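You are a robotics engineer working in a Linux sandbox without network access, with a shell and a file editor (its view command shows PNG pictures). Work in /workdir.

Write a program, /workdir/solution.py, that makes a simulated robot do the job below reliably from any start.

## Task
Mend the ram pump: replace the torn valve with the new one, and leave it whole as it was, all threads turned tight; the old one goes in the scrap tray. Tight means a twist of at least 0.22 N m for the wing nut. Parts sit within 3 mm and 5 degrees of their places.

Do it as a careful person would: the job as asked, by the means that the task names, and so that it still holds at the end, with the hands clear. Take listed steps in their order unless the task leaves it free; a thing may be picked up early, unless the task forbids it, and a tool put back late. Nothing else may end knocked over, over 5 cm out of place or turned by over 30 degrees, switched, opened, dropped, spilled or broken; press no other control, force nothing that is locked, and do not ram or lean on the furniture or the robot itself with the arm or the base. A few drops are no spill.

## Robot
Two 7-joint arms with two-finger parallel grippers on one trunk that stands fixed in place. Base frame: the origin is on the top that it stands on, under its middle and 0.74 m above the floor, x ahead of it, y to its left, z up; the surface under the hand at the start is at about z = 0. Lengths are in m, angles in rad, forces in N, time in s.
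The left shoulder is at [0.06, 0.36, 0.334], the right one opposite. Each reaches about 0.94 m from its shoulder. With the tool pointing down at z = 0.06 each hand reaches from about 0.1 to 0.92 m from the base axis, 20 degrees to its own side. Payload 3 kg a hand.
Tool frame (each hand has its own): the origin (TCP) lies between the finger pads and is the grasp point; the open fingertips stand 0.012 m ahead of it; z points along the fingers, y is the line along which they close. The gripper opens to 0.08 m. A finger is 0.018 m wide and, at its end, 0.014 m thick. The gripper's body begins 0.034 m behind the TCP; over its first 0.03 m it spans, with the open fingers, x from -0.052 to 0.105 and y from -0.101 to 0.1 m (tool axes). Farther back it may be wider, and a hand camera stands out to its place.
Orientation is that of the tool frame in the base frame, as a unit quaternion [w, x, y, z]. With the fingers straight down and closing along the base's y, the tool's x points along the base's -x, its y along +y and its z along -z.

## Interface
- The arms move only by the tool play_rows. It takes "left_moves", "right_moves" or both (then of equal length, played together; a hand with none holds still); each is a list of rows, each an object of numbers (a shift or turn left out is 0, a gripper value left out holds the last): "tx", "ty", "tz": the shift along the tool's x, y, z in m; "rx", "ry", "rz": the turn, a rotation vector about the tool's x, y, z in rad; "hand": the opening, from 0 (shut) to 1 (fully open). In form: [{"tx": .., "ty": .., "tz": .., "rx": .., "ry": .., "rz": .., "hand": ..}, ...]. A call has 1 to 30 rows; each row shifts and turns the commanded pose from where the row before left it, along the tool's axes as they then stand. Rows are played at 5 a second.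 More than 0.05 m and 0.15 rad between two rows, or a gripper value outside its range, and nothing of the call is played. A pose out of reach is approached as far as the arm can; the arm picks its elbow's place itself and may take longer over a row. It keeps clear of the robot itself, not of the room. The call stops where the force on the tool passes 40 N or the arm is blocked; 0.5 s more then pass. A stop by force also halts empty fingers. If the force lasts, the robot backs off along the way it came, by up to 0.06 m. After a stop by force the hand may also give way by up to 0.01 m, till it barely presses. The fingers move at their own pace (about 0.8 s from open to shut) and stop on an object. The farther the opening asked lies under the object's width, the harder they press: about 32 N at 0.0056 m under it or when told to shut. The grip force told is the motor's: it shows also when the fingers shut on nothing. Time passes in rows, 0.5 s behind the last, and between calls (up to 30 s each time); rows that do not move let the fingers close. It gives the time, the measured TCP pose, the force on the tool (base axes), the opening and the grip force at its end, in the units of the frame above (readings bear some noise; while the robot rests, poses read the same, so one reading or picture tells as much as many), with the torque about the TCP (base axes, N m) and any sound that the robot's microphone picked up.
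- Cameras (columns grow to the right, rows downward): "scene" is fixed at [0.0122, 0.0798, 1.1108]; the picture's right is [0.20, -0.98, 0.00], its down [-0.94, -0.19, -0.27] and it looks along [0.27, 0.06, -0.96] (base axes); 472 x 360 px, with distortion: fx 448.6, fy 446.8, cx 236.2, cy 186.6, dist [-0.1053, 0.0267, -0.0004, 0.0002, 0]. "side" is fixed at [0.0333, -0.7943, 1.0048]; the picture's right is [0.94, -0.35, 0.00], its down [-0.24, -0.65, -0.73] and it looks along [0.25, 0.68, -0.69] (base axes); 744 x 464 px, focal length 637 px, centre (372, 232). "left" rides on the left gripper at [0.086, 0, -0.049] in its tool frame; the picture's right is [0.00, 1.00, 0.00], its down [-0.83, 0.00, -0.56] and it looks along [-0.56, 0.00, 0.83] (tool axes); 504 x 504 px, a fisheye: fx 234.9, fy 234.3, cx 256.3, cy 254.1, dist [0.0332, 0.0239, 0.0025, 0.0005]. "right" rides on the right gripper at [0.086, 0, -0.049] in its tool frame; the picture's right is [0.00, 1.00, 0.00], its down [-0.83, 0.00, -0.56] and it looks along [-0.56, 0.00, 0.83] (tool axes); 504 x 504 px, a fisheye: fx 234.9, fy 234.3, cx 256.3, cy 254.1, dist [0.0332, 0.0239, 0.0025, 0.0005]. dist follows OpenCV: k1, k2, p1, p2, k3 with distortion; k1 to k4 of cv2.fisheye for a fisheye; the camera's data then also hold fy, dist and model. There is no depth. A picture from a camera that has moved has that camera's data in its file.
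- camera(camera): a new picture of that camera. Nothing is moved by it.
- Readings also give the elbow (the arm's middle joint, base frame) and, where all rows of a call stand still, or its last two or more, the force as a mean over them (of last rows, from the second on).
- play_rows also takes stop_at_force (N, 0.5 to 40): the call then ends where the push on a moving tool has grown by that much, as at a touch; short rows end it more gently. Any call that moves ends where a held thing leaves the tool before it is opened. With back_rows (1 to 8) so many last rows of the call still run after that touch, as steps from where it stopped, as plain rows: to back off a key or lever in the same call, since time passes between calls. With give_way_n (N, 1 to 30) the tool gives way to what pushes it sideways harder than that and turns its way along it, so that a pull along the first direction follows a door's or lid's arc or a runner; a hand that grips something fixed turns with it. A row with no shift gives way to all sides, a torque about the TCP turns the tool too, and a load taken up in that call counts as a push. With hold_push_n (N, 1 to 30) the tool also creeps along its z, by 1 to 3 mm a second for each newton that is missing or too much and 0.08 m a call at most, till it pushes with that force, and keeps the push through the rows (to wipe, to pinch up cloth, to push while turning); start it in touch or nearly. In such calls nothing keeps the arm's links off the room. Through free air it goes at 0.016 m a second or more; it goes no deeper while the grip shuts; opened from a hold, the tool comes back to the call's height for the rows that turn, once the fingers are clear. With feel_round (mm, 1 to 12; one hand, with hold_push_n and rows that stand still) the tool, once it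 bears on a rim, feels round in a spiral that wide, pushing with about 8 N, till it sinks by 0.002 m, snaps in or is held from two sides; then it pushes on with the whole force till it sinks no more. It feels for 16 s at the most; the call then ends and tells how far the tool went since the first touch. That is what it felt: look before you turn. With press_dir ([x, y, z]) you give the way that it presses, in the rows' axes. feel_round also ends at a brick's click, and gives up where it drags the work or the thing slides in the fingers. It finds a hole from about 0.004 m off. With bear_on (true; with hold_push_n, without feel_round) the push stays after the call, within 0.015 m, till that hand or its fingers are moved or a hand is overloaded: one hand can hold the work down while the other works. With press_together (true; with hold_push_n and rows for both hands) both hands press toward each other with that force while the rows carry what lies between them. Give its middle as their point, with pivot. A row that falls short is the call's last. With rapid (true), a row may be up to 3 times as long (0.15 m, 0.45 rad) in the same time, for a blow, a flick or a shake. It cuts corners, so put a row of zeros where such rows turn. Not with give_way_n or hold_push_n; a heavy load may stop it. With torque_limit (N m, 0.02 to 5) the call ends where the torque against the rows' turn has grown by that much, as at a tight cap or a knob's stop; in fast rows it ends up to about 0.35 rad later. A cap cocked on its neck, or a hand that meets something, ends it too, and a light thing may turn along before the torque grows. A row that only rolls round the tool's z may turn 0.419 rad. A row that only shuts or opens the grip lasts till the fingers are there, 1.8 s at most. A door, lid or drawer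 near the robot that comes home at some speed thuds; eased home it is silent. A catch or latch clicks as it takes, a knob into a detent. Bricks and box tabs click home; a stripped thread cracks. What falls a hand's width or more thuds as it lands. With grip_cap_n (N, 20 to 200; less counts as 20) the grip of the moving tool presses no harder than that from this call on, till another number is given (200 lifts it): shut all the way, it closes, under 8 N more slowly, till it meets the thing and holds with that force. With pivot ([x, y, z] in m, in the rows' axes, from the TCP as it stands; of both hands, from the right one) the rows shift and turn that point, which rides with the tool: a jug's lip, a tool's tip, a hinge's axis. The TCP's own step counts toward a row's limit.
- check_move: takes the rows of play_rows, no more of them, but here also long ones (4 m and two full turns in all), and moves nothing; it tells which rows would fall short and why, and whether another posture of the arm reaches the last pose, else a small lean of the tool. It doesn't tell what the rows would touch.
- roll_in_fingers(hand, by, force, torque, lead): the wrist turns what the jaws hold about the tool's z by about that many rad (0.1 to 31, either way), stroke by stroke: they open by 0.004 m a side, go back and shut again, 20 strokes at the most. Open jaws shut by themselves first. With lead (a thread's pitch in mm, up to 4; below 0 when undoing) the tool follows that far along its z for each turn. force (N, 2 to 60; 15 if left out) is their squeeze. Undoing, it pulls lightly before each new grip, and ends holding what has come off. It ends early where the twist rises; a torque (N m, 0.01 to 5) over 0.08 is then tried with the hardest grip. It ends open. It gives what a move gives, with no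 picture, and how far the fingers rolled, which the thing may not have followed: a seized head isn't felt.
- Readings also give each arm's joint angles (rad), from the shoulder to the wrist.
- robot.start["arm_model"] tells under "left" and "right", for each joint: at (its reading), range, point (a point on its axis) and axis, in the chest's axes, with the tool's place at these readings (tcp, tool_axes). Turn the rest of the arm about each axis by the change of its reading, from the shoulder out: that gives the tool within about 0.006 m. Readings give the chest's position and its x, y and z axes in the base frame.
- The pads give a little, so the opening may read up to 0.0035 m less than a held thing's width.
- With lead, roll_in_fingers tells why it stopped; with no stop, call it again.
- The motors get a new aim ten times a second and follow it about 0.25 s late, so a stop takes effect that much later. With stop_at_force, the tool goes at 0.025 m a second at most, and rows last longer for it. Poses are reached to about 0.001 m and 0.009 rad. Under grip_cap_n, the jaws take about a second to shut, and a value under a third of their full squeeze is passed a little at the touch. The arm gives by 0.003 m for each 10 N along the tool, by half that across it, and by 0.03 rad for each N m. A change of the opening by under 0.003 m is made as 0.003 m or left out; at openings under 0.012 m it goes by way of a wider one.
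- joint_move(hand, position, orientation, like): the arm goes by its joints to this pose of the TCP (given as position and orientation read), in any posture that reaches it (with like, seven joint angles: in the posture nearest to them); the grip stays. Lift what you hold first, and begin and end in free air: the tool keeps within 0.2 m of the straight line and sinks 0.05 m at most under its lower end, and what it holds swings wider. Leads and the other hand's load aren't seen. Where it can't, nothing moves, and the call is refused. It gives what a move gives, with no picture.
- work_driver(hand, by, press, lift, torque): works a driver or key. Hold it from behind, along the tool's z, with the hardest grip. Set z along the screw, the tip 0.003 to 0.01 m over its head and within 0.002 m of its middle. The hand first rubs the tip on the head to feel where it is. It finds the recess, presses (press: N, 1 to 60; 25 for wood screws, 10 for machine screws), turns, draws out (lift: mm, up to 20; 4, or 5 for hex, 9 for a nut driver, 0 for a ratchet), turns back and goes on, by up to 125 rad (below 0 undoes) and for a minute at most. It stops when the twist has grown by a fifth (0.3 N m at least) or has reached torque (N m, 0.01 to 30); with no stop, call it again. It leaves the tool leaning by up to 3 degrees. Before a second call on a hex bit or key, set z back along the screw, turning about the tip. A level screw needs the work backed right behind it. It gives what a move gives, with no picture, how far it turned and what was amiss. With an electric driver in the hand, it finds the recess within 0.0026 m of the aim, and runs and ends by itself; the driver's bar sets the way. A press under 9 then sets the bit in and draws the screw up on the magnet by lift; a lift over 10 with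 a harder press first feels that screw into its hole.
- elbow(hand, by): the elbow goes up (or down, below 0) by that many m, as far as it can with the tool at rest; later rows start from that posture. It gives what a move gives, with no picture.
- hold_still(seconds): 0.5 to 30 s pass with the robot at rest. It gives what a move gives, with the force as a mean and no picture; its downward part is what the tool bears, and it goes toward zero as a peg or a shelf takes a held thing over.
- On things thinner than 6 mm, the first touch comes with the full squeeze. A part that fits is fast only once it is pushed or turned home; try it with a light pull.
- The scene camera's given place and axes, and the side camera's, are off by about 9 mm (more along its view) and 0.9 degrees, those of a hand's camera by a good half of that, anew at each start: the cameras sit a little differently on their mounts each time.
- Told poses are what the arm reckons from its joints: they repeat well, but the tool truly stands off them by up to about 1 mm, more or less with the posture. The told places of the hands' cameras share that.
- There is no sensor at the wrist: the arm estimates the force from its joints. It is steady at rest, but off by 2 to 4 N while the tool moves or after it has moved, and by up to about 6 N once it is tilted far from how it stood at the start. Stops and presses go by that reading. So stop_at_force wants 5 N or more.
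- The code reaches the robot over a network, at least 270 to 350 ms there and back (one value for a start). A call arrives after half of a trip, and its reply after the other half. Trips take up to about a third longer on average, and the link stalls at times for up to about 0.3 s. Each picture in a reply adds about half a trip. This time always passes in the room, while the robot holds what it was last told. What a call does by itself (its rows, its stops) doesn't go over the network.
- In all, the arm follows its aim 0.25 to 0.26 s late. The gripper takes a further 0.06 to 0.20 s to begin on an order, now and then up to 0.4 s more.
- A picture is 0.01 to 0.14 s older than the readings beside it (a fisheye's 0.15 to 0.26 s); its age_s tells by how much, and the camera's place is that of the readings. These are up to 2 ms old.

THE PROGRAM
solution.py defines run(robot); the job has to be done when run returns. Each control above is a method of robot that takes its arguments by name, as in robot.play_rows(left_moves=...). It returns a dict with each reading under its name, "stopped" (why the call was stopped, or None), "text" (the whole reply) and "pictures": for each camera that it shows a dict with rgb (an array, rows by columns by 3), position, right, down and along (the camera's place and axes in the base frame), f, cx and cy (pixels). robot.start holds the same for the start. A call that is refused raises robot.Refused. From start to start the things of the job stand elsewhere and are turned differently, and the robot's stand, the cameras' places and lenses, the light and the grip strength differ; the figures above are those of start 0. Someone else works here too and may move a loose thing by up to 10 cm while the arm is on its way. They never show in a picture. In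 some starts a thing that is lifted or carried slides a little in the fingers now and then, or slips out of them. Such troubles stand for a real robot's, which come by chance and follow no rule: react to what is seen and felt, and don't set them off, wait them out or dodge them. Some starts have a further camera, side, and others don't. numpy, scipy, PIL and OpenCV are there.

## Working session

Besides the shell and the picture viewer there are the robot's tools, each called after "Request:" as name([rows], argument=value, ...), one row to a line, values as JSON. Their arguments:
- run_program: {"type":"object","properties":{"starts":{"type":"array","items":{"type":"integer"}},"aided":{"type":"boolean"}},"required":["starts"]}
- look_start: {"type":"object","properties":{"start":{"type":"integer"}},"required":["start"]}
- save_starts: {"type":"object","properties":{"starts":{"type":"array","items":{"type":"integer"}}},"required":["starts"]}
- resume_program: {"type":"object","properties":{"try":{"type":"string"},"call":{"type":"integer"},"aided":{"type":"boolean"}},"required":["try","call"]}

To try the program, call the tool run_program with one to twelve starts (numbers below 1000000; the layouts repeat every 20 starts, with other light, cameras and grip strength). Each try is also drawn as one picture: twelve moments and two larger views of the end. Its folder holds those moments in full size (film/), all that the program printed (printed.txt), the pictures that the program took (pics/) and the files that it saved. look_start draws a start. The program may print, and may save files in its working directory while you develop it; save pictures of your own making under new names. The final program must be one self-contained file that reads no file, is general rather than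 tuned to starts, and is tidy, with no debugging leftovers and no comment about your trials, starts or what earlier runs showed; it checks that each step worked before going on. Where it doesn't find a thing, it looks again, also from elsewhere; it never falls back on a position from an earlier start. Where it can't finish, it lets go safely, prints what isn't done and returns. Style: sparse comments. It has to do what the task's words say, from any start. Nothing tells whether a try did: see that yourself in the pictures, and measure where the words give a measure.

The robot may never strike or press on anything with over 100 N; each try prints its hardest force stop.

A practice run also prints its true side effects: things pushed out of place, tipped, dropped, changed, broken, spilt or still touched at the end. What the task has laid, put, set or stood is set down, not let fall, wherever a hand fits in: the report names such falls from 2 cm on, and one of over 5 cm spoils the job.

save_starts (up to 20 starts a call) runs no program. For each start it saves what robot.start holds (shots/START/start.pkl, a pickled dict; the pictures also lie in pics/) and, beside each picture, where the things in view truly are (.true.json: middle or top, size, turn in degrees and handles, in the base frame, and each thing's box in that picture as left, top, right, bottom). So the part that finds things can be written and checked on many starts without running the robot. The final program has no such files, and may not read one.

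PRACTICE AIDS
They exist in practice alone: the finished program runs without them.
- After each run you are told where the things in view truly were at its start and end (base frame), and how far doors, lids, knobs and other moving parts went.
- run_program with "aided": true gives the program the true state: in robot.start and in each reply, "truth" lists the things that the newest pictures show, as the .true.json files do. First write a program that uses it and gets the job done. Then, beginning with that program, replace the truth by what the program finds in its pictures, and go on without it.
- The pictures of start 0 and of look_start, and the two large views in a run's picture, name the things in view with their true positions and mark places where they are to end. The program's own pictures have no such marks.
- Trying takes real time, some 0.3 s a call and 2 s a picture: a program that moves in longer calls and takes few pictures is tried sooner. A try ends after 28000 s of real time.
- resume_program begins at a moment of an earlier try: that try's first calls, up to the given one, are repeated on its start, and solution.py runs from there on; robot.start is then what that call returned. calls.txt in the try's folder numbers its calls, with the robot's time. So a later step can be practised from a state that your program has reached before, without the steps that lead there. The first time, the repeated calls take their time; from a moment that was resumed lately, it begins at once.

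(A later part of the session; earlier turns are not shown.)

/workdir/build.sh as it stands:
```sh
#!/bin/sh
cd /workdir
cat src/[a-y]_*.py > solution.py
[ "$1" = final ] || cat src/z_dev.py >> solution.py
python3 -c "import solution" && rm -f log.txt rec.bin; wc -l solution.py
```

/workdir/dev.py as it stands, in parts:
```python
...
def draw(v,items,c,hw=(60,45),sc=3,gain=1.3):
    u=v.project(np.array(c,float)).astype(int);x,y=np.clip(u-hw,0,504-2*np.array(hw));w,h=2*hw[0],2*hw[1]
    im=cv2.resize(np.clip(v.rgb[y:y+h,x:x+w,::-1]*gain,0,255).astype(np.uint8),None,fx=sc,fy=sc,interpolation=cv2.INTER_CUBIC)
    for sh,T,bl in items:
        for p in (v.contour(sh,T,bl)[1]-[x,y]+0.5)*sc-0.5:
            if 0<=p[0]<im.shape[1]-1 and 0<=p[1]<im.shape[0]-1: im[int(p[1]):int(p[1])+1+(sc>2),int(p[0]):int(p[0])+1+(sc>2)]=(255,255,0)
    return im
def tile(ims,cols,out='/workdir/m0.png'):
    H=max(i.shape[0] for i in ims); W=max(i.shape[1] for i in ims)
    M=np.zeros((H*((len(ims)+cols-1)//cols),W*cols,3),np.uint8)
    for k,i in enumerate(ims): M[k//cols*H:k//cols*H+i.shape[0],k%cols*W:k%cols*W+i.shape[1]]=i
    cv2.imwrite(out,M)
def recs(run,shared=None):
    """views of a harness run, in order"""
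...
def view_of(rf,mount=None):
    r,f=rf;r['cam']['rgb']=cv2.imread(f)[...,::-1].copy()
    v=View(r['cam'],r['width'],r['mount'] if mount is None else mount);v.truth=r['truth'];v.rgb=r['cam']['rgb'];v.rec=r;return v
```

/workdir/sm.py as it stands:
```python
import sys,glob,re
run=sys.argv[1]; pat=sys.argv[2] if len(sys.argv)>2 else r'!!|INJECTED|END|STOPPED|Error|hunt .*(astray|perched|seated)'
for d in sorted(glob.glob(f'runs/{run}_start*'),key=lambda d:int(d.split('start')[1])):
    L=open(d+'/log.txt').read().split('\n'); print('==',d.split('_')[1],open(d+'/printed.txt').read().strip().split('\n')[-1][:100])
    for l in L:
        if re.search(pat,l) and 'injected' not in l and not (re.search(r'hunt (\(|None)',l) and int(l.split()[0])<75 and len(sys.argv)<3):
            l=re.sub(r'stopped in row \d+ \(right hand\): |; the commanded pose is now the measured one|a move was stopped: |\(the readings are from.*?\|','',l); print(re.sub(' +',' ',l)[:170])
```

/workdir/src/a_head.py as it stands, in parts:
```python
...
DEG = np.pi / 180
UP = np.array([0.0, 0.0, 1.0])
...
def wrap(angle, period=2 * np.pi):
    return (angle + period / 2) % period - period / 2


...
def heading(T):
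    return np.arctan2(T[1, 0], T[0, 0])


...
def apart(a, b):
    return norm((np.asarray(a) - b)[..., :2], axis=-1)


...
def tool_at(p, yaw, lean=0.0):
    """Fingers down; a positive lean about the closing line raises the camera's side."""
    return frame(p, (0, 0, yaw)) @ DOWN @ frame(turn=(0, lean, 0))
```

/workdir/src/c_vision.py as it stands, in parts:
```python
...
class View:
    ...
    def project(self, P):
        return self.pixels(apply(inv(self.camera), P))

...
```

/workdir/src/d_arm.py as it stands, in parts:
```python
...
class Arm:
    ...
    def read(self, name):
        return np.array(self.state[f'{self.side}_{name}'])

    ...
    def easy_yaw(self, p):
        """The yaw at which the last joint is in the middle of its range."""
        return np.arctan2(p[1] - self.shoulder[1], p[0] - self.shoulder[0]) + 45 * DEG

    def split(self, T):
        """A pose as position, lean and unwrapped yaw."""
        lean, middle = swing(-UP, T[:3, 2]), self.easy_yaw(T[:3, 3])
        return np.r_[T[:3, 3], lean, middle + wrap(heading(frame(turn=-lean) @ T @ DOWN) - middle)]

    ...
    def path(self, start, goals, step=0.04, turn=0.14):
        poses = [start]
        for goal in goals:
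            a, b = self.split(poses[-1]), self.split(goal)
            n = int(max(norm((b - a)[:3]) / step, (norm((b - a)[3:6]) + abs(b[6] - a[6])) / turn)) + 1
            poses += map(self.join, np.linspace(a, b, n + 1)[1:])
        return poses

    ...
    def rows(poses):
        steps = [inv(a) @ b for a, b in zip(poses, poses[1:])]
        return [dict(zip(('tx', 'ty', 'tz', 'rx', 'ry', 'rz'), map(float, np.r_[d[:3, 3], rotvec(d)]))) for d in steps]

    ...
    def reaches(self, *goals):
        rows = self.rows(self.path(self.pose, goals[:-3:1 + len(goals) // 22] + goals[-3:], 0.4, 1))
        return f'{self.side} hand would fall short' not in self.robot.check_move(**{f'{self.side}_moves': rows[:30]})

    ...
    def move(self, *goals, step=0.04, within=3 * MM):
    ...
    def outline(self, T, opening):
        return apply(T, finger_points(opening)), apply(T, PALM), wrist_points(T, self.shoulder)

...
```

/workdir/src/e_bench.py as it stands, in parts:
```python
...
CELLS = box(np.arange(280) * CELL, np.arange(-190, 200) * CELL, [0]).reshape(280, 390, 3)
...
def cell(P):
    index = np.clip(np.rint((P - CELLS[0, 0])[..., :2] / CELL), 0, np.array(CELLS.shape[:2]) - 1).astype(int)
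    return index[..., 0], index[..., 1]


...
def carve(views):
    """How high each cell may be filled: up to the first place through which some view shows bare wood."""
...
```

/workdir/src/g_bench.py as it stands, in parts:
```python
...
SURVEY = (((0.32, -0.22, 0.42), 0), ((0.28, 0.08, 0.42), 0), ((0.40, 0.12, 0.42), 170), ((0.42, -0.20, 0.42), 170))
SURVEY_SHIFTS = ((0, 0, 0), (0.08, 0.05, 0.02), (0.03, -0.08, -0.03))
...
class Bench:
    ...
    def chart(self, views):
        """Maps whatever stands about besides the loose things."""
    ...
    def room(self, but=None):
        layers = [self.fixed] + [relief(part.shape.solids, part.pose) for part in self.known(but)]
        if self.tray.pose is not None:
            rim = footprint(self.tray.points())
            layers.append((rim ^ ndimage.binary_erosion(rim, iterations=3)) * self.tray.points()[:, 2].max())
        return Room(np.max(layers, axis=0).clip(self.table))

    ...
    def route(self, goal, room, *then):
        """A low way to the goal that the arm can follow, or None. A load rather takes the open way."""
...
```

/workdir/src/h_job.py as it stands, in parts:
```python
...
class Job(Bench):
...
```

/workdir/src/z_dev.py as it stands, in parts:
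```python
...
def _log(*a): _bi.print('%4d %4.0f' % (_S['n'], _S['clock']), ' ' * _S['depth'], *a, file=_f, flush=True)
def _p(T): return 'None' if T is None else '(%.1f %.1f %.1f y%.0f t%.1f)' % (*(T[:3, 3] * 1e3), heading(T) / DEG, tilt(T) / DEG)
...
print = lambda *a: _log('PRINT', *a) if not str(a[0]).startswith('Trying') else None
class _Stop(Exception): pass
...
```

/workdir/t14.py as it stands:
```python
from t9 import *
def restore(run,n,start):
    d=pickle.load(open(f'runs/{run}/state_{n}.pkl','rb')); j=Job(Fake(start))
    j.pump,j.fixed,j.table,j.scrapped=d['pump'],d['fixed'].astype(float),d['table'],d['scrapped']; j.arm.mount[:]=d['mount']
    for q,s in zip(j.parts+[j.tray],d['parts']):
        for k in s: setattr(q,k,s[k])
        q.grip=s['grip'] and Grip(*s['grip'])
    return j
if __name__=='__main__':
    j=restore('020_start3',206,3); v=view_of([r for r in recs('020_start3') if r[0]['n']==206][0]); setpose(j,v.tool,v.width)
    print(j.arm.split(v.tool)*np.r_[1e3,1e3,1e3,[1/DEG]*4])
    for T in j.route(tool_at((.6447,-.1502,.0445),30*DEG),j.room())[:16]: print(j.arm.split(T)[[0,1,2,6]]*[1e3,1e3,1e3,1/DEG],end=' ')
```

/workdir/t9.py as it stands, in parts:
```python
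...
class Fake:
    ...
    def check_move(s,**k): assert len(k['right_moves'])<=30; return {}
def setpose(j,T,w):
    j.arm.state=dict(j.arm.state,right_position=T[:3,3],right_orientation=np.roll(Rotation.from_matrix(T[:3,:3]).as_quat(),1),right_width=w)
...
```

```bash
cd /workdir && cat t9.py && head -30 runs/023_start0/log.txt | cut -c1-200; head -30 runs/023_start9/log.txt | cut -c1-200
```

```text
from dev import *
np.set_printoptions(precision=0,suppress=True,linewidth=220)
class Fake:
    def __init__(s,n): s.start=pickle.load(open(f'shots/{n}/start.pkl','rb'))
    def check_move(s,**k): assert len(k['right_moves'])<=30; return {}
def setpose(j,T,w):
    j.arm.state=dict(j.arm.state,right_position=T[:3,3],right_orientation=np.roll(Rotation.from_matrix(T[:3,:3]).as_quat(),1),right_width=w)
def job(run,n):
    R=recs(run); k=[i for i,r in enumerate(R) if 'take_stock' not in r[0]['stack']][0]; m=R[k][0]['mount']; V=[view_of(r,m) for r in R[:k]]
    j=Job(Fake(n)); p=R[k][0]['pump']; sc=[match(V[:9],CASTING,T,[(PUMP,T)],blur=1)[0] for T in (p,p@spin(np.pi))]
    p=(p,p@spin(np.pi))[int(np.argmax(sc))]; print(run,np.round(np.array(sc)*100),round(heading(p)/DEG),end=' ')
    j.find_pump=lambda:(setattr(j,'pump',p),V[:9])[1]
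    def hunt(part,views):
        part.pose=R[k][0]['tray'] if part is j.tray else R[k][0]['parts'][5][1]; part.state=ASTRAY
        import itertools as it
        print('rank',[i for i,q in enumerate(it.islice(j.leads(part,views),2)) if apart(q,part.pose[:3,3])<.02] if 0 else '',end='')
        return V[9:] if part is j.tray else []
    j.hunt=hunt; j.take_stock(); return j
if __name__=='__main__':
  ims=[]
  for n in (1,2,3,4,6,9,10,11):
    j=job('019_start%d'%n,n); ways=[]; t0=time.time()
    for part in (*j.nuts[::-1],j.yoke,j.dome,j.torn):
        part.grip=part.grips[0]; T=tool_at(apply(part.pose,part.grip.height*UP),j.pump_yaw(part)); part.held=inv(T)@part.pose; part.state=HELD
        setpose(j,shifted(T,(part.lead+.012+(.0075 if part in j.nuts else 0))*UP),part.grip.span)
        if part is j.torn: opts=[Option(T,part.grip,4*abs(x)) for x in (0,-.025,.025) for T in j.stances(part,apply(j.tray.pose,(x,0,.004)))]
        else: opts=[Option(T,part.grip,6*tilt(T@part.held)+c) for pl,c in j.parking(part,T[:3,3]) for T in j.stances(part,pl)]
        g=j.choose(opts,part).pose; r=j.route(shifted(g,.03*UP),j.room()); ways.append(np.array([T[:3,3] for T in r]))
        print(round(norm(j.arm.split(g)[3:6])/DEG),'z%d'%(ways[-1][:,2].max()*1e3),end=', ')
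        part.pose=g@part.held;part.held=None;part.state=PARKED
    o=j.choose([*j.holds(j.fresh),*j.pinches(j.fresh)],j.fresh); print('fresh',o and round(o.drawback,1),'%.0fs'%(time.time()-t0))
    im=cv2.applyColorMap((np.clip(j.room().heights/.3,0,1)**.5*255).astype(np.uint8),cv2.COLORMAP_TURBO)
    for w in ways: cv2.polylines(im,[np.stack(cell(w)[::-1],1).astype(np.int32)],False,(255,255,255))
    ims.append(im[::-1,::-1])
  tile(ims,4)
  34   50  find_pump (369.5 119.9 -0.3 y-90 t0.0)
  34   50  > hunt new valve
  51   74   locate True q0.85 at (262.7 118.2 -0.2 y0 t0.2) TRUE-est [ 0.3 -0.2  0.3] tilt 0/0
  51   74  hunt (262.7 118.2 -0.3 y0 t0.0) astray TRUE-est [ 0.3 -0.2  0.4] tilt 0/0
  51   74  > hunt scrap tray
  69  104   locate False q0.11 at (98.2 -535.1 -2.9 y3 t2.0) 
  85  124   locate False q0.14 at (309.0 -581.2 -1.7 y-0 t4.4) 
 112  158   locate False q0.11 at (80.3 189.6 -1.6 y89 t3.1) TRUE-est [ 235.7 -311.9    1.6] tilt 0/3
 120  172   !! TROUBLE in hunt : the arm fell short of its way | q0.11 tool (374.8 134.1 441.5 y-161 t179.3) w 0.0801
 120  172  PRINT Giving up: the arm fell short of its way
 121  172  PRINT Not done: the torn valve is not in the scrap tray
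 121  172  PRINT Not done: the new valve is astray, not in its place
 121  172  PRINT Not done: the wing nuts are not tightened
 121  172  END cpu 12
  34   50  find_pump (271.0 70.3 0.2 y-90 t0.0)
  34   50  > hunt new valve
  51   75   locate True q0.85 at (401.8 -44.0 0.4 y0 t1.6) TRUE-est [-0.9  0.3 -0.3] tilt 0/2
  51   75  hunt (401.7 -44.0 0.2 y-0 t0.0) astray TRUE-est [-0.7 -0.  -0.1] tilt 0/0
  51   75  > hunt scrap tray
  67   96   locate True q0.77 at (199.5 -261.1 -3.5 y60 t2.2) TRUE-est [0.1 1.7 3.5] tilt 0/2
  67   96  hunt (201.9 -261.2 0.2 y59 t0.0) astray TRUE-est [-1.9  2.2 -0.2] tilt 0/0
  67   96  > take_off wing nut
  72  108   see_nut h-0.18 y-89.5 q0.69 TRUE-est [-0.9 -0.3 -0.5] tilt 0/0
  78  119   . {'torque_limit': 1.2} z207.7 F [-0.4, -0.2, -0.1] Mz -0.05 w 0.0249 
  80  122   wrench False y-29.3 Mz 0.09
  85  127   see_nut h0.36 y-29.0 q0.67 TRUE-est [-0.9 -0.3 -0.1] tilt 0/0
  88  131   close_on w39.3 g31 F[-4.2 -0.9  0.3]
  94  140   see_nut h0.89 y112.5 q0.65 TRUE-est [-0.9 -0.3 -0.6] tilt 0/0
  96  144   close_on w39.3 g31 F[ 0.5 -0.9 -0.2]
 102  152   see_nut h1.65 y-67.6 q0.65 TRUE-est [-0.9 -0.3 -0.4] tilt 0/0
 104  156   close_on w39.3 g31 F[-0.6  0.2 -0.8]
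 110  164   see_nut h2.47 y111.6 q0.65 TRUE-est [-0.9 -0.3 -1.2] tilt 0/0
 114  170   close_on w39.3 g31 F[-1.  -1.1 -0.8]
 120  178   see_nut h2.96 y-68.0 q0.65 TRUE-est [-0.9 -0.3 -0.7] tilt 0/0
 122  182   close_on w39.3 g31 F[-1.   1.1  0. ]
 128  190   see_nut h3.38 y111.4 q0.66 TRUE-est [-0.9 -0.3 -0.1] tilt 0/0
 130  194   close_on w39.3 g31 F[-0.9  0.2  0. ]
 136  202   see_nut h4.08 y-68.5 q0.65 TRUE-est [-0.9 -0.3 -0.8] tilt 0/0
 138  206   close_on w39.3 g31 F[-0.6 -0.3 -0.2]
 145  215   see_nut h4.78 y112.3 q0.65 TRUE-est [-0.9 -0.3 -0.5] tilt 0/0
 150  222   close_on w39.3 g31 F[-1.6  1.1 -0.4]
 152  226   is_free False F[ 3.3  6.1 -5.5]
 160  236   see_nut h5.50 y-68.1 q0.65 TRUE-est [-0.9 -0.3 -0.2] tilt 0/0
 162  239   close_on w39.3 g31 F[ 0.3  0.2 -0.1]
```

```bash
cd /workdir && cat > t16.py <<'E'
from t14 import *
import sys
def stock(run,n=13):
    R=recs(run); V=[view_of(r,R[9][0]['mount']) for r in R[:n]]; j=Job(Fake(0)); j.pump=R[9][0]['pump']; j.table=j.pump[2,3]
    T={t['name']:t for v in V for t in v.truth}
    return j,V,T
def cm(h): return cv2.applyColorMap((np.clip(h/.3,0,1)**.5*255).astype(np.uint8),cv2.COLORMAP_TURBO)
if __name__=='__main__':
  ims=[]
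  for n in (0,6,10,11,9,4):
    j,V,T=stock('023_start%d'%n); j.chart(V[:9])
    for h in (carve(V[:9]),j.fixed):
        im=cm(h)
        for k in ('ram scrap','scrap tray','tin oiler','leaflet'):
            if k in T: cv2.drawMarker(im,tuple(int(c) for c in cell(pos(T[k]))[::-1]),(255,255,255),0,8)
        ims.append(im[::-1,::-1])
  tile(ims,4)
E
python3 t16.py
```

```text
(no output)
```

View /workdir/m0.png

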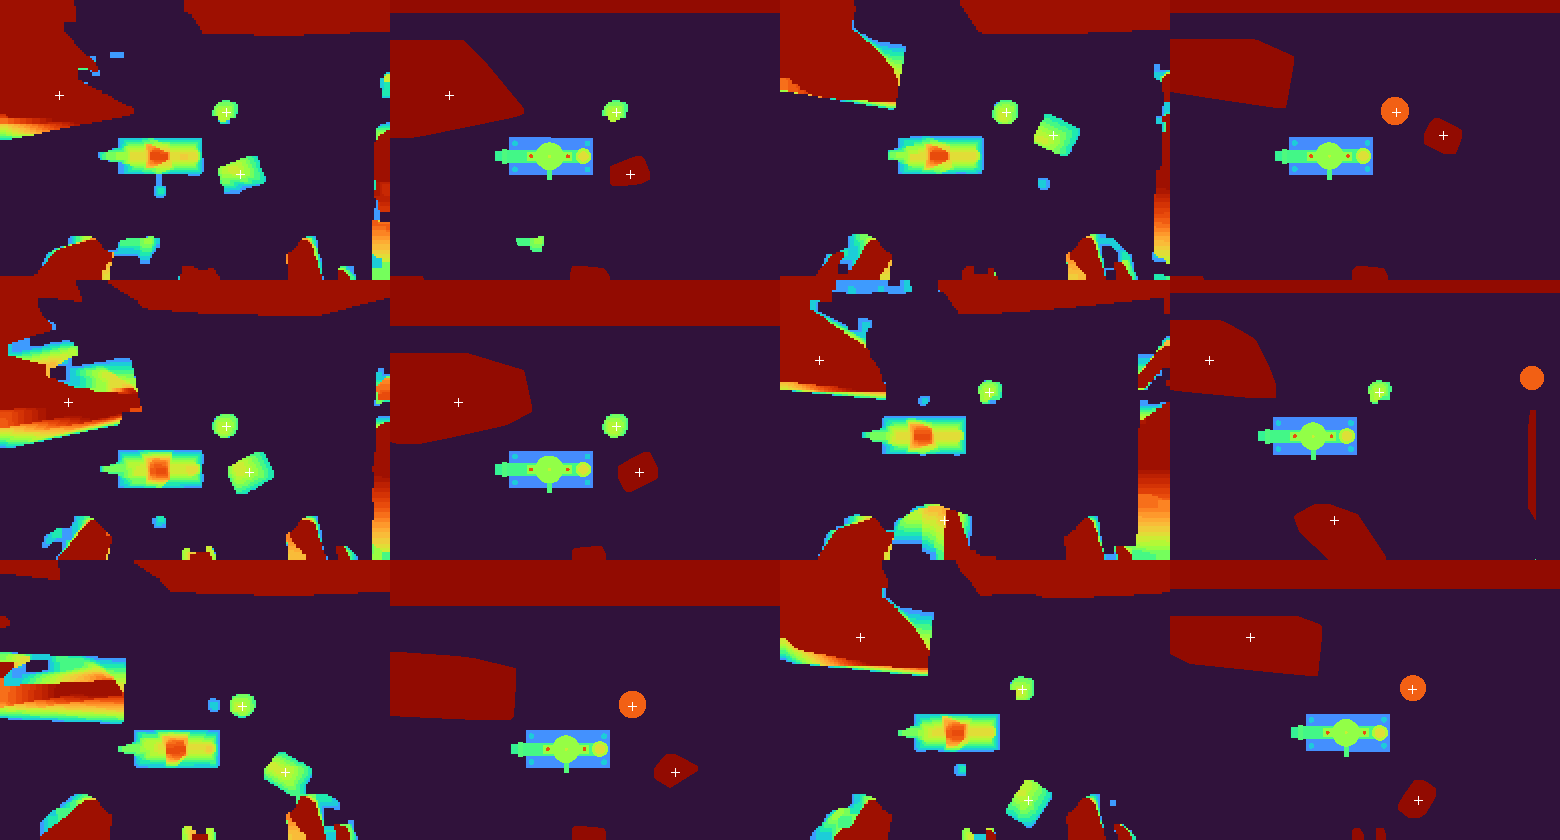

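```bash
cd /workdir && grep -H "MOVED" runs/0{19,20,21,22,23}_*/log.txt | cut -c1-150 | head -40; python3 sm.py 023 '!!|INJECTED|END|STOPPED|Error|hunt .*(astray|perched|seated)|> drag' | awk '/start2|start4/{p=1} /start6|start9|start1[013]/{p=0} p' | head -70
```

```text
runs/019_start5/log.txt: 452  652   !! MOVED new valve [215. -79.  11.] [189. -20.  11.]
runs/023_start11/log.txt:  71  105   !! MOVED leaflet [597. 481. 133.] [ 658. -980.  133.]
runs/023_start2/log.txt: 469  697   !! MOVED tin oiler [ 500. -130.   88.] [ 500. -134.   88.]
runs/023_start2/log.txt: 529  787   !! MOVED tin oiler [ 500. -134.   88.] [ 496. -117.   88.]
runs/023_start4/log.txt: 615  918   !! MOVED tin oiler [ 450. -130.   88.] [359. -96.  88.]
runs/023_start4/log.txt:1015 1517   !! MOVED tin oiler [359. -96.  88.] [352. -90.  91.]
runs/023_start4/log.txt:1019 1522   !! MOVED tin oiler [352. -90.  91.] [357. -97.  88.]
runs/023_start4/log.txt:1023 1527   !! MOVED tin oiler [357. -97.  88.] [363. -91.  91.]
runs/023_start4/log.txt:1028 1533   !! MOVED tin oiler [363. -91.  91.] [362. -96.  88.]
runs/023_start4/log.txt:1245 1820   !! MOVED new valve [206.  55.  35.] [174.   5.  12.]
runs/023_start4/log.txt:1318 1926   !! MOVED tin oiler [362. -96.  88.] [ 382. -103.   93.]
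runs/023_start4/log.txt:1322 1931   !! MOVED tin oiler [ 382. -103.   93.] [370. -96.  88.]
runs/023_start4/log.txt:1330 1941   !! MOVED tin oiler [370. -96.  88.] [365. -99.  88.]
runs/023_start4/log.txt:1366 1997   !! MOVED tin oiler [365. -99.  88.] [ 382. -135.   88.]
runs/023_start4/log.txt:1371 2003   !! MOVED tin oiler [ 382. -135.   88.] [ 392. -116.   88.]
runs/023_start4/log.txt:1379 2013   !! MOVED tin oiler [ 392. -116.   88.] [ 388. -114.   88.]
runs/023_start4/log.txt:1386 2025   !! MOVED tin oiler [ 388. -114.   88.] [ 381. -170.   94.]
runs/023_start4/log.txt:1389 2028   !! MOVED tin oiler [ 381. -170.   94.] [ 369. -193.   80.]
runs/023_start9/log.txt: 345  516   !! MOVED tin oiler [ 400. -130.   88.] [ 403. -127.   88.]
runs/023_start9/log.txt: 349  521   !! MOVED tin oiler [ 403. -127.   88.] [ 406. -130.   88.]
== start2 
 50 74 hunt (218.1 -65.4 0.5 y-0 t0.0) astray TRUE-est [-1.1 0.4 -0.4] tilt 0/0
 102 152 hunt (361.2 -139.4 0.5 y173 t0.0) astray TRUE-est [-2.2 -1.6 -0.5] tilt 0/0
 437 640 INJECTED drop air dome (516.1 -24.6 128.5 y-129 t179.6)
 457 666 hunt (504.1 -19.9 36.2 y128 t94.3) astray TRUE-est [-1.2 0.3 -0.5] tilt 94/94
 457 666 > drag air dome
 469 697 !! MOVED tin oiler [ 500. -130. 88.] [ 500. -134. 88.]
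 482 714 hunt (572.9 -39.5 34.6 y96 t94.0) astray TRUE-est [-1.2 0.4 -0.3] tilt 94/94
 529 787 !! MOVED tin oiler [ 500. -134. 88.] [ 496. -117. 88.]
 533 793 INJECTED drop torn valve (297.0 61.8 188.3 y-125 t179.8)
 580 861 hunt (124.2 45.2 17.8 y-15 t118.7) astray TRUE-est [-1.2 -0.2 -0.5] tilt 120/119
 580 861 > drag torn valve
 637 952 hunt (124.3 45.0 17.5 y-15 t118.6) astray TRUE-est [-1.3 -0.1 -0.2] tilt 120/119
 637 952 > drag torn valve
 694 1045 hunt (124.3 45.0 17.4 y-15 t118.6) astray TRUE-est [-1.2 -0. -0.2] tilt 120/119
 694 1045 > drag torn valve
 751 1139 hunt (124.4 45.3 17.6 y-15 t118.3) astray TRUE-est [-1.3 -0.3 -0.4] tilt 120/118
 751 1139 > drag torn valve
 808 1233 hunt (124.4 45.0 17.9 y-15 t118.8) astray TRUE-est [-1.3 0. -0.7] tilt 120/119
 808 1233 > drag torn valve
 865 1327 hunt (124.1 45.2 17.4 y-15 t119.2) astray TRUE-est [-1.1 -0.2 -0. ] tilt 120/119
 865 1327 > drag torn valve
 922 1418 hunt (124.5 45.2 18.2 y-15 t118.2) astray TRUE-est [-1.4 -0.2 -1. ] tilt 120/118
 922 1418 > drag torn valve
 979 1511 hunt (124.1 45.1 17.9 y-15 t119.0) astray TRUE-est [-1.1 -0.1 -0.7] tilt 120/119
 979 1511 > drag torn valve
1036 1603 hunt (124.4 45.1 18.0 y-15 t118.7) astray TRUE-est [-1.3 -0.2 -0.8] tilt 120/119
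1036 1603 > drag torn valve
1093 1697 hunt (124.2 45.1 17.7 y-15 t118.9) astray TRUE-est [-1.1 -0.1 -0.5] tilt 120/119
1093 1697 > drag torn valve
1151 1791 hunt (124.2 45.2 17.3 y-15 t119.0) astray TRUE-est [-1.2 -0.2 -0.1] tilt 120/119
1151 1791 > drag torn valve
1210 1886 hunt (124.2 45.2 17.8 y-15 t119.0) astray TRUE-est [-1.2 -0.2 -0.5] tilt 120/119
1210 1886 > drag torn valve
1267 1979 hunt (124.4 45.0 17.8 y-15 t118.4) astray TRUE-est [-1.3 -0.2 -0.6] tilt 120/118
1267 1979 > drag torn valve
1324 2072 hunt (124.3 45.0 17.9 y-15 t118.7) astray TRUE-est [-1.2 -0. -0.7] tilt 120/119
1324 2072 > drag torn valve
1381 2167 hunt (124.1 45.0 17.5 y-15 t118.7) astray TRUE-est [-1.1 -0. -0.3] tilt 120/119
1381 2167 > drag torn valve
1438 2262 hunt (124.3 45.0 17.9 y-15 t118.5) astray TRUE-est [-1.3 -0.1 -0.7] tilt 120/119
1438 2262 > drag torn valve
1495 2357 hunt (124.3 45.0 18.0 y-15 t118.6) astray TRUE-est [-1.3 -0.1 -0.8] tilt 120/119
1495 2357 > drag torn valve
1552 2452 hunt (124.4 45.0 18.1 y-15 t118.5) astray TRUE-est [-1.3 -0. -0.9] tilt 120/119
1552 2452 > drag torn valve
1609 2546 hunt (124.1 45.0 18.0 y-15 t119.1) astray TRUE-est [-1.1 -0.1 -0.7] tilt 120/119
1609 2546 > drag torn valve
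1666 2641 hunt (124.0 45.2 17.7 y-15 t119.5) astray TRUE-est [-1. -0.1 -0.3] tilt 120/120
1666 2641 > drag torn valve
1723 2736 hunt (124.2 45.1 17.7 y-15 t119.0) astray TRUE-est [-1.1 -0. -0.4] tilt 120/119
1723 2736 > drag torn valve
1780 2832 hunt (124.1 45.2 17.5 y-15 t119.3) astray TRUE-est [-1. -0.1 -0.2] tilt 120/119
1780 2832 > drag torn valve
1837 2925 hunt (124.3 45.0 18.1 y-15 t118.7) astray TRUE-est [-1.3 -0.1 -0.9] tilt 120/119
1837 2925 > drag torn valve
1894 3019 hunt (124.4 45.1 17.8 y-15 t118.7) astray TRUE-est [-1.4 -0.1 -0.5] tilt 120/119
1894 3019 > drag torn valve
1951 3112 hunt (124.2 45.1 18.0 y-15 t119.2) astray TRUE-est [-1.2 -0.1 -0.7] tilt 120/119
1951 3112 > drag torn valve
2009 3209 hunt (124.3 45.1 17.8 y-15 t118.7) astray TRUE-est [-1.3 -0.2 -0.6] tilt 120/119
2009 3209 > drag torn valve
2066 3301 hunt (124.2 45.1 17.5 y-15 t119.0) astray TRUE-est [-1.2 -0.1 -0.2] tilt 120/119
2066 3301 > drag torn valve
2124 3396 hunt (124.1 45.3 18.0 y-15 t119.2) astray TRUE-est [-1. -0.2 -0.7] tilt 120/119
2124 3396 > drag torn valve
2181 3489 hunt (124.2 45.1 17.8 y-15 t118.6) astray TRUE-est [-1.2 -0.2 -0.5] tilt 120/119
2181 3489 > drag torn valve
2238 3581 hunt (124.3 45.1 17.7 y-15 t118.8) astray TRUE-est [-1.3 -0.1 -0.5] tilt 120/119
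2238 3581 > drag torn valve
```

```bash
cd /workdir && awk '$1>=520 && $1<=660' runs/023_start4/log.txt | cut -c1-190; cat runs/023_start4/printed.txt | tail -12 | cut -c1-400; ls runs/023_start4 | head -80 | tr '\n' ' '
```

```text
 530  793   locate True q0.65 at (266.9 -145.9 8.6 y6 t90.6) TRUE-est [-1.  -0.6 -0.4] tilt 90/91
 530  793  hunt (266.9 -145.9 8.6 y6 t90.6) astray TRUE-est [-1.  -0.6 -0.4] tilt 90/91
 530  793  > pick_up wing nut
 532  793   choose None
 533  793   choose [ 268.5 -160.8   15.4  -14.9   -1.6    0.    96.2] open 56 db 2.0
 539  808   confirm wing nut q0.66 TRUE-est [-1.  -0.6 -0.4] tilt 90/91
 542  811   confirm wing nut q0.65 TRUE-est [-0.7 -1.3 -0.4] tilt 90/91
 543  816   . {'stop_at_force': 8} z14.8 F [-1.3, -2.4, 1.3] Mz 0.25 w 0.056 stopped in row 15 TOUCH
 546  820   close_on w37.6 g38 F[-1.3 -2.3  0.9]
 549  823   check_hold held(-17.2 -0.0 2.7 lean 105.7 0.0) q0.63 alt 0.65 held(-13.8 -0.3 1.1 lean 105.7 0.2) CROOKED w37.6 TRUE-est [-0.6 -2.6  0.6] tilt 90/91
 549  823  > park wing nut
 550  823   choose [ 390.4 -286.2   15.    13.    -7.5    0.    60. ] open 56 db 0.8
 551  823   choose [ 389.9 -287.    15.1  -13.     7.5    0.    60. ] open 56 db 8.3
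 557  830   check_hold held(-17.1 0.1 2.7 lean 105.6 0.0) q0.60 alt 0.61 held(-15.1 -0.0 1.2 lean 105.6 0.4) CROOKED w37.6 TRUE-est [-1.4 -1.5 -0.2] tilt 90/91
 558  834   . {'stop_at_force': 6} z19.1 F [-1.4, -2.1, -0.8] Mz 0.28 w 0.0376 
 559  836   . {'stop_at_force': 6} z15.5 F [-1.0, -1.6, 0.4] Mz 0.22 w 0.0376 stopped in row 6 TOUCH
 561  839  park None
 561  839  > hunt wing nut
 577  859   locate True q0.63 at (398.0 -273.9 8.8 y-30 t90.5) TRUE-est [-1.8 -1.1 -0.7] tilt 90/91
 577  859  hunt (398.0 -273.9 8.8 y-30 t90.5) astray TRUE-est [-1.8 -1.1 -0.7] tilt 90/91
 577  859  > pick_up wing nut
 578  859   choose [ 390.6 -286.8   15.6   13.    -7.5    0.    60. ] open 56 db 0.8
 584  873   confirm wing nut q0.60 TRUE-est [-1.6 -0.6 -0.7] tilt 90/91
 587  876   confirm wing nut q0.62 TRUE-est [-1.1 -0.2 -0.7] tilt 90/91
 588  881   . {'stop_at_force': 8} z16.7 F [-2.7, 0.2, 0.6] Mz -0.08 w 0.0557 
 592  886   close_on w37.6 g37 F[-1.4 -0.5 -0.2]
 595  889   check_hold held(-11.5 0.2 10.4 lean 75.5 0.1) q0.66 alt 0.67 held(-12.3 0.4 10.5 lean 76.4 -0.5) CROOKED w37.6 TRUE-est [-0.6  0.6 -0.2] tilt 90/91
 595  889  > park wing nut
 596  889   choose [ 393.8 -285.    14.8    0.    -0.     0.    16.8] open 56 db 0.4
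 597  889   choose [ 394.9 -285.2   18.5    0.    52.    -0.    -0. ] open 56 db 2.7
 603  898   check_hold held(-11.4 0.2 10.4 lean 75.5 0.1) q0.65 alt 0.66 held(-12.8 -0.2 11.0 lean 74.8 0.0) CROOKED w37.6 TRUE-est [-0.7 -0.9 -1. ] tilt 23/24
 604  902   . {'stop_at_force': 6} z22.8 F [-3.1, -1.9, -1.3] Mz 0.17 w 0.0376 
 605  904   . {'stop_at_force': 6} z19.6 F [-2.7, -1.9, 1.1] Mz 0.05 w 0.0376 stopped in row 6 TOUCH
 609  907   confirm wing nut q0.70 TRUE-est [-0.9  0.5  0.7] tilt 0/0
 609  907  park (395.9 -284.5 -0.2 y-72 t0.0)
 609  907  > take_off wing nut
 615  918   !! MOVED tin oiler [ 450. -130.   88.] [359. -96.  88.]
 615  918   see_nut h0.23 y-89.9 q0.72 TRUE-est [-0.4 -0.4 -0.5] tilt 0/0
 621  929   . {'torque_limit': 1.2} z206.4 F [-2.4, -2.1, -1.1] Mz 0.0 w 0.0249 
 623  931   wrench False y-30.1 Mz -0.03
 627  935   see_nut h1.62 y-28.7 q0.66 TRUE-est [-0.4 -0.4 -0.9] tilt 0/0
 629  938   close_on w39.1 g38 F[-1.5 -0.2 -1.4]
 635  946   see_nut h2.10 y99.4 q0.66 TRUE-est [-0.4 -0.4 -1.4] tilt 0/0
 639  952   close_on w39.1 g37 F[-1.8 -1.9  0.7]
 645  960   see_nut h2.71 y-79.4 q0.65 TRUE-est [-0.4 -0.4 -1. ] tilt 0/0
 648  964   close_on w39.3 g38 F[-3.7  0.1 -1.1]
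 654  973   see_nut h3.31 y101.2 q0.64 TRUE-est [-0.4 -0.4 -1.6] tilt 0/0
 657  977   close_on w39.3 g38 F[-1.9 -1.9 -0.2]
calls.txt film film.png log.txt pics printed.txt rec.bin solution.py state_1061.pkl state_1078.pkl state_1092.pkl state_1109.pkl state_1123.pkl state_1139.pkl state_1145.pkl state_1161.pkl state_1177.pkl state_1211.pkl state_1234.pkl state_1241.pkl state_1286.pkl state_1302.pkl state_1314.pkl state_1379.pkl state_186.pkl state_306.pkl state_313.pkl state_329.pkl state_342.pkl state_358.pkl state_373.pkl state_389.pkl state_402.pkl state_418.pkl state_431.pkl state_447.pkl state_460.pkl state_476.pkl state_485.pkl state_530.pkl state_549.pkl state_561.pkl state_577.pkl state_595.pkl state_609.pkl state_744.pkl state_750.pkl state_796.pkl state_809.pkl state_856.pkl state_875.pkl state_891.pkl state_907.pkl state_916.pkl state_932.pkl state_948.pkl state_961.pkl state_975.pkl state_982.pkl 
```

```bash
cd /workdir && cat > t17.py <<'E'
from t14 import *
j=restore('023_start4',609,4); v=view_of([r for r in recs('023_start4') if r[0]['n']==609][0]); setpose(j,v.tool,.056)
nut=[n for n in j.nuts if n.on_pump][0]; easy=j.arm.easy_yaw(nut.home[:3,3])
g=tool_at(nut.home[:3,3]+.06*UP,easy+wrap(heading(nut.pose)+90*DEG-easy,np.pi))
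print(j.fixed[cell(np.array([.45,-.13,0]))])
for T in j.route(g,j.room()):
    P=np.vstack(j.arm.outline(T,.056)[:2]); P=P[P[:,2]<.177]
    print(j.arm.split(T)[[0,1,2,6]]*[1e3,1e3,1e3,1/DEG], len(P) and apart(P,[.45,-.13,0]).min()*1e3)
E
python3 t17.py; sed -n 608,618p runs/023_start4/calls.txt | cut -c1-150
```

```text
0.048004150390625
[ 435. -286.   53.    0.] 54.64252184732197
[ 431. -275.   56.    6.] 43.99715246229434
[ 427. -265.   59.   13.] 31.442131565203
[ 423. -254.   61.   19.] 21.469781222836243
[ 419. -244.   64.   25.] 9.21557196324136
[ 415. -234.   65.   31.] 2.456321438294842
[ 411. -223.   67.   37.] 3.6788792910774837
[ 407. -213.   67.   44.] 6.201471425782557
[ 403. -203.   68.   50.] 10.95718139422681
[ 399. -192.   68.   56.] 9.04316472384495
[ 395. -182.   71.   62.] 2.6576746054799876
[ 391. -171.   84.   68.] 1.7860871194881531
[ 387. -161.  103.   75.] 5.439912205506626
[ 383. -151.  106.   81.] 4.905454590114433
[ 379. -140.  106.   87.] 3.712555034128651
[ 376. -130.  106.   93.] 0.6585359212062265
[ 372. -120.  106.   99.] 2.0327614872727215
[ 368. -109.  106.  106.] 4.723631505906994
[364. -99. 106. 112.] 20.93137205482352
[360. -88. 106. 118.] 24.05086487862997
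[356. -78. 157. 124.] 25.13819764366182
[352. -68. 177. 130.] 101.7656184768727
[348. -57. 178. 137.] 116.44667008874835
[344. -47. 196. 143.] 0
[340. -36. 217. 149.] 0
[336. -26. 227. 155.] 0
[332. -16. 237. 161.] 0
[328.  -5. 237. 168.] 0
[324.   5. 237. 174.] 0
[320.  15. 252. 180.] 0
[320.  15. 252. 180.] 0
608 907.4 s play_rows
609 907.7 s camera
610 909.0 s play_rows
611 909.4 s check_move
612 910.4 s play_rows
613 917.3 s play_rows
614 918.3 s play_rows
615 918.6 s camera
616 920.3 s play_rows
617 922.0 s play_rows
618 923.0 s play_rows
```

```bash
cd /workdir && cat > t18.py <<'E'
from t16 import *
ims=[]
for run in sorted(glob.glob('runs/019_*')+glob.glob('runs/023_start[249]')):
    run=run[5:]; R=recs(run); k=[i for i,r in enumerate(R) if 'take_stock' not in r[0]['stack']][0]
    V=[view_of(r,R[k][0]['mount']) for r in R[:k]]; T={t['name']:t for v in V for t in v.truth}; o=pos(T['tin oiler'])
    out=[]
    for vs in (V[:4],V[:9],V):
        h=carve(vs); m=apart(CELLS,o)<.045; out.append((int(h[m].max()*1e3),int((h[m]>.04).sum()),int((h[m]>.02).sum())))
    print(run,k,out)
    if run in('023_start4','023_start9'):
        for v in V:
            if v.open[tuple(np.clip(v.project(o).astype(int),0,503)[::-1])]:
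                a=draw(v,[],o,(50,50),1,1); v.rgb=(v.tints['wood'][...,None]*np.ones(3)*255); ims.append(np.vstack([a,draw(v,[],o,(50,50),1,1)]))
tile(ims,15)
E
python3 t18.py
```

```text
019_start1 15 [(96, 500, 520), (96, 492, 492), (72, 408, 444)]
019_start10 15 [(96, 524, 524), (96, 508, 516), (84, 488, 500)]
019_start11 14 [(96, 504, 512), (84, 476, 492), (84, 424, 472)]
019_start2 15 [(96, 496, 496), (84, 320, 360), (84, 296, 352)]
019_start3 15 [(84, 432, 468), (84, 408, 452), (84, 400, 432)]
019_start4 15 [(96, 524, 532), (96, 440, 444), (96, 440, 444)]
019_start5 15 [(96, 508, 512), (96, 476, 492), (84, 460, 464)]
019_start6 15 [(96, 520, 520), (96, 516, 516), (72, 460, 468)]
019_start8 15 [(96, 500, 504), (96, 468, 476), (96, 468, 476)]
019_start9 15 [(96, 504, 504), (84, 476, 488), (72, 348, 412)]
023_start2 25 [(96, 476, 492), (84, 324, 356), (72, 308, 324)]
023_start4 45 [(96, 524, 524), (96, 448, 448), (60, 188, 408)]
023_start9 17 [(96, 508, 528), (96, 492, 508), (84, 376, 412)]
```

View /workdir/m0.png

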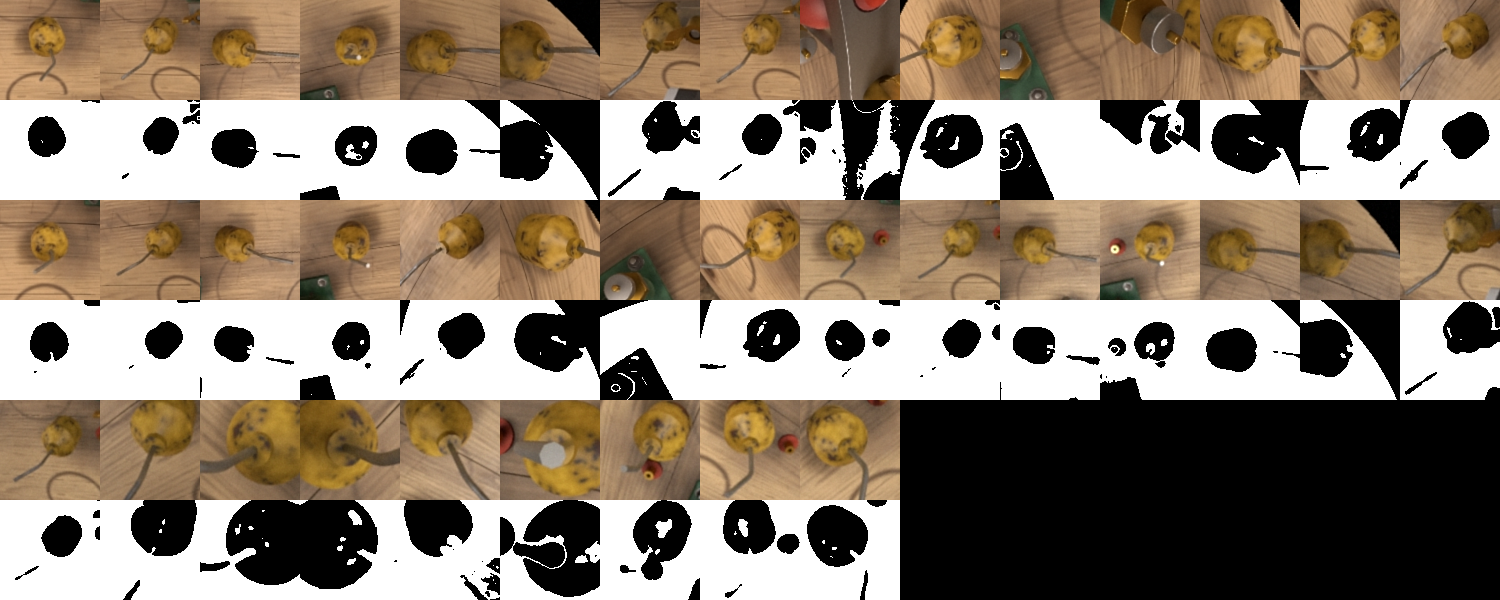

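```bash
cd /workdir && sed -n 113,122p runs/023_start0/calls.txt; cat > then.py <<'E'
arm=self.arm
_log(_p(arm.pose))
for sh in SURVEY_SHIFTS+((0,-.04,-.03),(-.05,-.08,-.02),(0.08,-.03,-.03),):
  for p,yaw in SURVEY:
    g=tool_at(np.add(p,sh),yaw*DEG); ok=arm.reaches(g)
    try: arm.move(g)
    except Trouble as e: _log(e, arm.state['text'][:700])
    _log(sh,p,ok,_p(arm.pose))
raise _Stop()
E
ls runs/023_start9/state_* | head -3; echo '{"state":"/workdir/runs/023_start9/state_67.pkl","then":"/workdir/then.py"}' > cfg.json; ./build.sh
```

```text
113 161.4 s play_rows
114 164.5 s play_rows
115 165.5 s play_rows
116 165.8 s camera
117 168.5 s play_rows
118 169.5 s play_rows
119 169.8 s camera
120 171.5 s play_rows
121 172.5 s play_rows
runs/023_start9/state_195.pkl
runs/023_start9/state_208.pkl
runs/023_start9/state_334.pkl
1564 solution.py
```

Request:
resume_program(try="023_start0", call=34)

```text
start 0: the program ran to its end; ended at 151 s after 48 calls; force stops 0; side effects: none; picture: runs/024_start0/film.png
truly, at the start (base frame, m): new valve middle [0.263, 0.118, 0.011], turned -72.0 degrees; air dome middle [0.37, 0.12, 0.132], turned -90.0 degrees; yoke bar middle [0.37, 0.12, 0.187], turned -90.0 degrees; wing nut middle [0.37, 0.175, 0.202], turned -90.0 degrees; wing nut middle [0.37, 0.065, 0.202], turned -90.0 degrees; ram scrap top [0.316, -0.123, 0.004], turned -68.0 degrees; leaflet middle [0.551, 0.419, 0.133], turned -79.0 degrees; tin oiler middle [0.5, -0.08, 0.088], turned -86.0 degrees
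truly, at the end (base frame, m): new valve middle [0.263, 0.118, 0.011], turned -72.0 degrees; air dome middle [0.37, 0.12, 0.132], turned -90.0 degrees; yoke bar middle [0.37, 0.12, 0.187], turned -90.0 degrees; wing nut middle [0.37, 0.175, 0.202], turned -90.0 degrees; wing nut middle [0.37, 0.065, 0.202], turned -90.0 degrees; ram scrap top [0.316, -0.123, 0.004], turned -68.0 degrees; tin oiler middle [0.5, -0.08, 0.088], turned -86.0 degrees; scrap tray middle [0.316, -0.123, 0.014], turned -68.0 degrees
```

```bash
cd /workdir && cut -c1-900 runs/024_start0/log.txt | head -40
```

```text
  67    0  (373.1 120.8 380.1 y177 t179.9)
  69   54  (0, 0, 0) (0.32, -0.22, 0.42) True (319.7 -220.5 419.7 y180 t179.7)
  71   57  (0, 0, 0) (0.28, 0.08, 0.42) True (279.4 81.2 419.4 y180 t179.8)
  73   62  (0, 0, 0) (0.4, 0.12, 0.42) True (400.4 119.7 419.0 y-10 t179.5)
  75   66  (0, 0, 0) (0.42, -0.2, 0.42) True (420.2 -200.3 419.8 y-10 t179.7)
  77   71  (0.08, 0.05, 0.02) (0.32, -0.22, 0.42) True (399.8 -169.5 440.7 y180 t179.7)
  79   74  (0.08, 0.05, 0.02) (0.28, 0.08, 0.42) True (359.1 129.7 439.8 y180 t179.4)
  81   79  (0.08, 0.05, 0.02) (0.4, 0.12, 0.42) True (481.3 169.5 440.4 y-10 t179.4)
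  83   83  (0.08, 0.05, 0.02) (0.42, -0.2, 0.42) True (499.0 -149.8 439.3 y-10 t179.6)
  85   88  (0.03, -0.08, -0.03) (0.32, -0.22, 0.42) True (348.8 -300.6 390.8 y180 t179.9)
  87   91  (0.03, -0.08, -0.03) (0.28, 0.08, 0.42) True (310.4 1.1 388.6 y180 t179.6)
  89   97  (0.03, -0.08, -0.03) (0.4, 0.12, 0.42) True (429.7 40.8 390.9 y-10 t179.7)
  91  100  (0.03, -0.08, -0.03) (0.42, -0.2, 0.42) True (450.3 -281.0 387.4 y-10 t179.6)
  93  105  (0, -0.04, -0.03) (0.32, -0.22, 0.42) True (320.1 -259.4 390.5 y180 t179.9)
  95  108  (0, -0.04, -0.03) (0.28, 0.08, 0.42) True (278.0 40.1 390.4 y-180 t179.7)
  97  114  (0, -0.04, -0.03) (0.4, 0.12, 0.42) True (400.3 79.9 391.1 y-10 t179.5)
  99  117  (0, -0.04, -0.03) (0.42, -0.2, 0.42) True (419.5 -240.9 388.8 y-10 t179.7)
 101  122  (-0.05, -0.08, -0.02) (0.32, -0.22, 0.42) True (270.2 -299.6 398.2 y-180 t179.7)
 103  125  (-0.05, -0.08, -0.02) (0.28, 0.08, 0.42) True (229.5 -0.2 400.1 y-180 t179.5)
 105  130  (-0.05, -0.08, -0.02) (0.4, 0.12, 0.42) True (350.1 39.8 400.4 y-10 t179.6)
 107  133  (-0.05, -0.08, -0.02) (0.42, -0.2, 0.42) True (368.1 -280.2 399.2 y-10 t179.4)
 109  139  (0.08, -0.03, -0.03) (0.32, -0.22, 0.42) True (401.1 -249.7 390.3 y179 t179.3)
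 111  142  (0.08, -0.03, -0.03) (0.28, 0.08, 0.42) True (357.7 49.6 390.1 y-180 t179.6)
 113  148  (0.08, -0.03, -0.03) (0.4, 0.12, 0.42) True (480.0 89.6 391.4 y-10 t179.7)
 115  150  (0.08, -0.03, -0.03) (0.42, -0.2, 0.42) True (499.2 -229.9 388.4 y-10 t179.5)
 115  150  STOPPED by harness
 115  150  END cpu 0
```

```bash
cd /workdir && cat > then.py <<'E'
arm=self.arm
_log(_p(arm.pose), arm.read('joint angles')*100, arm.read('elbow')*1e3)
_log([j for j in arm.robot.start['arm_model']['right']['range']])
g=tool_at((.48,.17,.44),170*DEG)
_log(arm.robot.check_move(right_moves=arm.rows(arm.path(arm.pose,[g])))['text'][:900])
try: arm.move(g)
except Trouble as e: _log(e, arm.state['text'][:1200])
_log(_p(arm.pose), arm.read('joint angles')*100)
raise _Stop()
E
```

```text
(no output)
```

Request:
resume_program(try="023_start0", call=119)

```text
start 0: the program ran to its end; ended at 172 s after 2 calls; force stops 0; side effects: none; picture: runs/025_start0/film.png
truly, at the start (base frame, m): new valve middle [0.263, 0.118, 0.011], turned -72.0 degrees; air dome middle [0.37, 0.12, 0.132], turned -90.0 degrees; yoke bar middle [0.37, 0.12, 0.187], turned -90.0 degrees; wing nut middle [0.37, 0.175, 0.202], turned -90.0 degrees; wing nut middle [0.37, 0.065, 0.202], turned -90.0 degrees; ram scrap top [0.316, -0.123, 0.004], turned -68.0 degrees; leaflet middle [0.551, 0.419, 0.133], turned -79.0 degrees; tin oiler middle [0.5, -0.08, 0.088], turned -86.0 degrees
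truly, at the end (base frame, m): new valve middle [0.263, 0.118, 0.011], turned -72.0 degrees; air dome middle [0.37, 0.12, 0.132], turned -90.0 degrees; yoke bar middle [0.37, 0.12, 0.187], turned -90.0 degrees; wing nut middle [0.37, 0.175, 0.202], turned -90.0 degrees; wing nut middle [0.37, 0.065, 0.202], turned -90.0 degrees; ram scrap top [0.316, -0.123, 0.004], turned -68.0 degrees
```

```bash
cd /workdir && cut -c1-900 runs/025_start0/log.txt | head -40
```

```text
  67    0  (360.6 130.6 440.4 y180 t180.0) [ 281.2  -26.4 -164.8  173.5  -26.7  139.3  121.1] [ 170.1 -311.   637. ]
  67    0  [[-2.86234, 2.86234], [-1.72788, 1.72788], [-2.86234, 2.86234], [0.10472, 3.03687], [-2.86234, 2.86234], [-0.57596, 3.12414], [-3.64774, 2.07694]]
  68    0  right hand would fall short: row 3, 5, 6, 8, 11, 13, 17 (row 3: joint 1 at its end (1 is at the shoulder); short by 0.003 m and 0.07 rad; another posture of the arm reaches the last pose)
  69  172  the arm fell short of its way clock: 171.9
left_position: [0.36, 0.5996, 0.4994]
left_orientation: [0.001, 0.002, 1.0, 0.0]
left_force: [0.1, -2.2, 0.7]
left_moment: [0.23, 0.19, 0.05]
left_width: 0.0801
left_grip_force: 0.1
left_joint angles: [-0.19, -0.59, -0.353, 2.169, -0.192, 1.532, -0.482]
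left_elbow: [-0.0552, 0.3669, 0.64]
right_position: [0.3756, 0.1336, 0.4421]
right_orientation: [0.006, -0.167, 0.986, 0.004]
right_force: [0.2, -2.0, -0.5]
right_moment: [0.1, 0.04, -0.04]
right_width: 0.0801
right_grip_force: 0.1
right_joint angles: [2.848, -0.508, -1.553, 1.684, -0.515, 1.468, 1.014]
right_elbow: [0.23, -0.3249, 0.611]
right hand out of reach, approached as far as the arm can: row 3 (row 3: joint 1 at its end (1 is at the shoulder); short by 0.003 m and 0.07 rad)
right joints allow a turn about the tool's z of: [1.047, -4.712]
chest position: [0.0, 0.0, 0.3339]
chest axes: [[1.0, 0.0, 0.0], [0.0, 1.0, 0.0], [0.0, 0.0, 1.0]]
  69  172  (375.8 133.7 442.0 y-161 t179.2) [ 284.8  -50.8 -155.3  168.4  -51.5  146.8  101.4]
  69  172  STOPPED by harness
  69  172  END cpu 0
```

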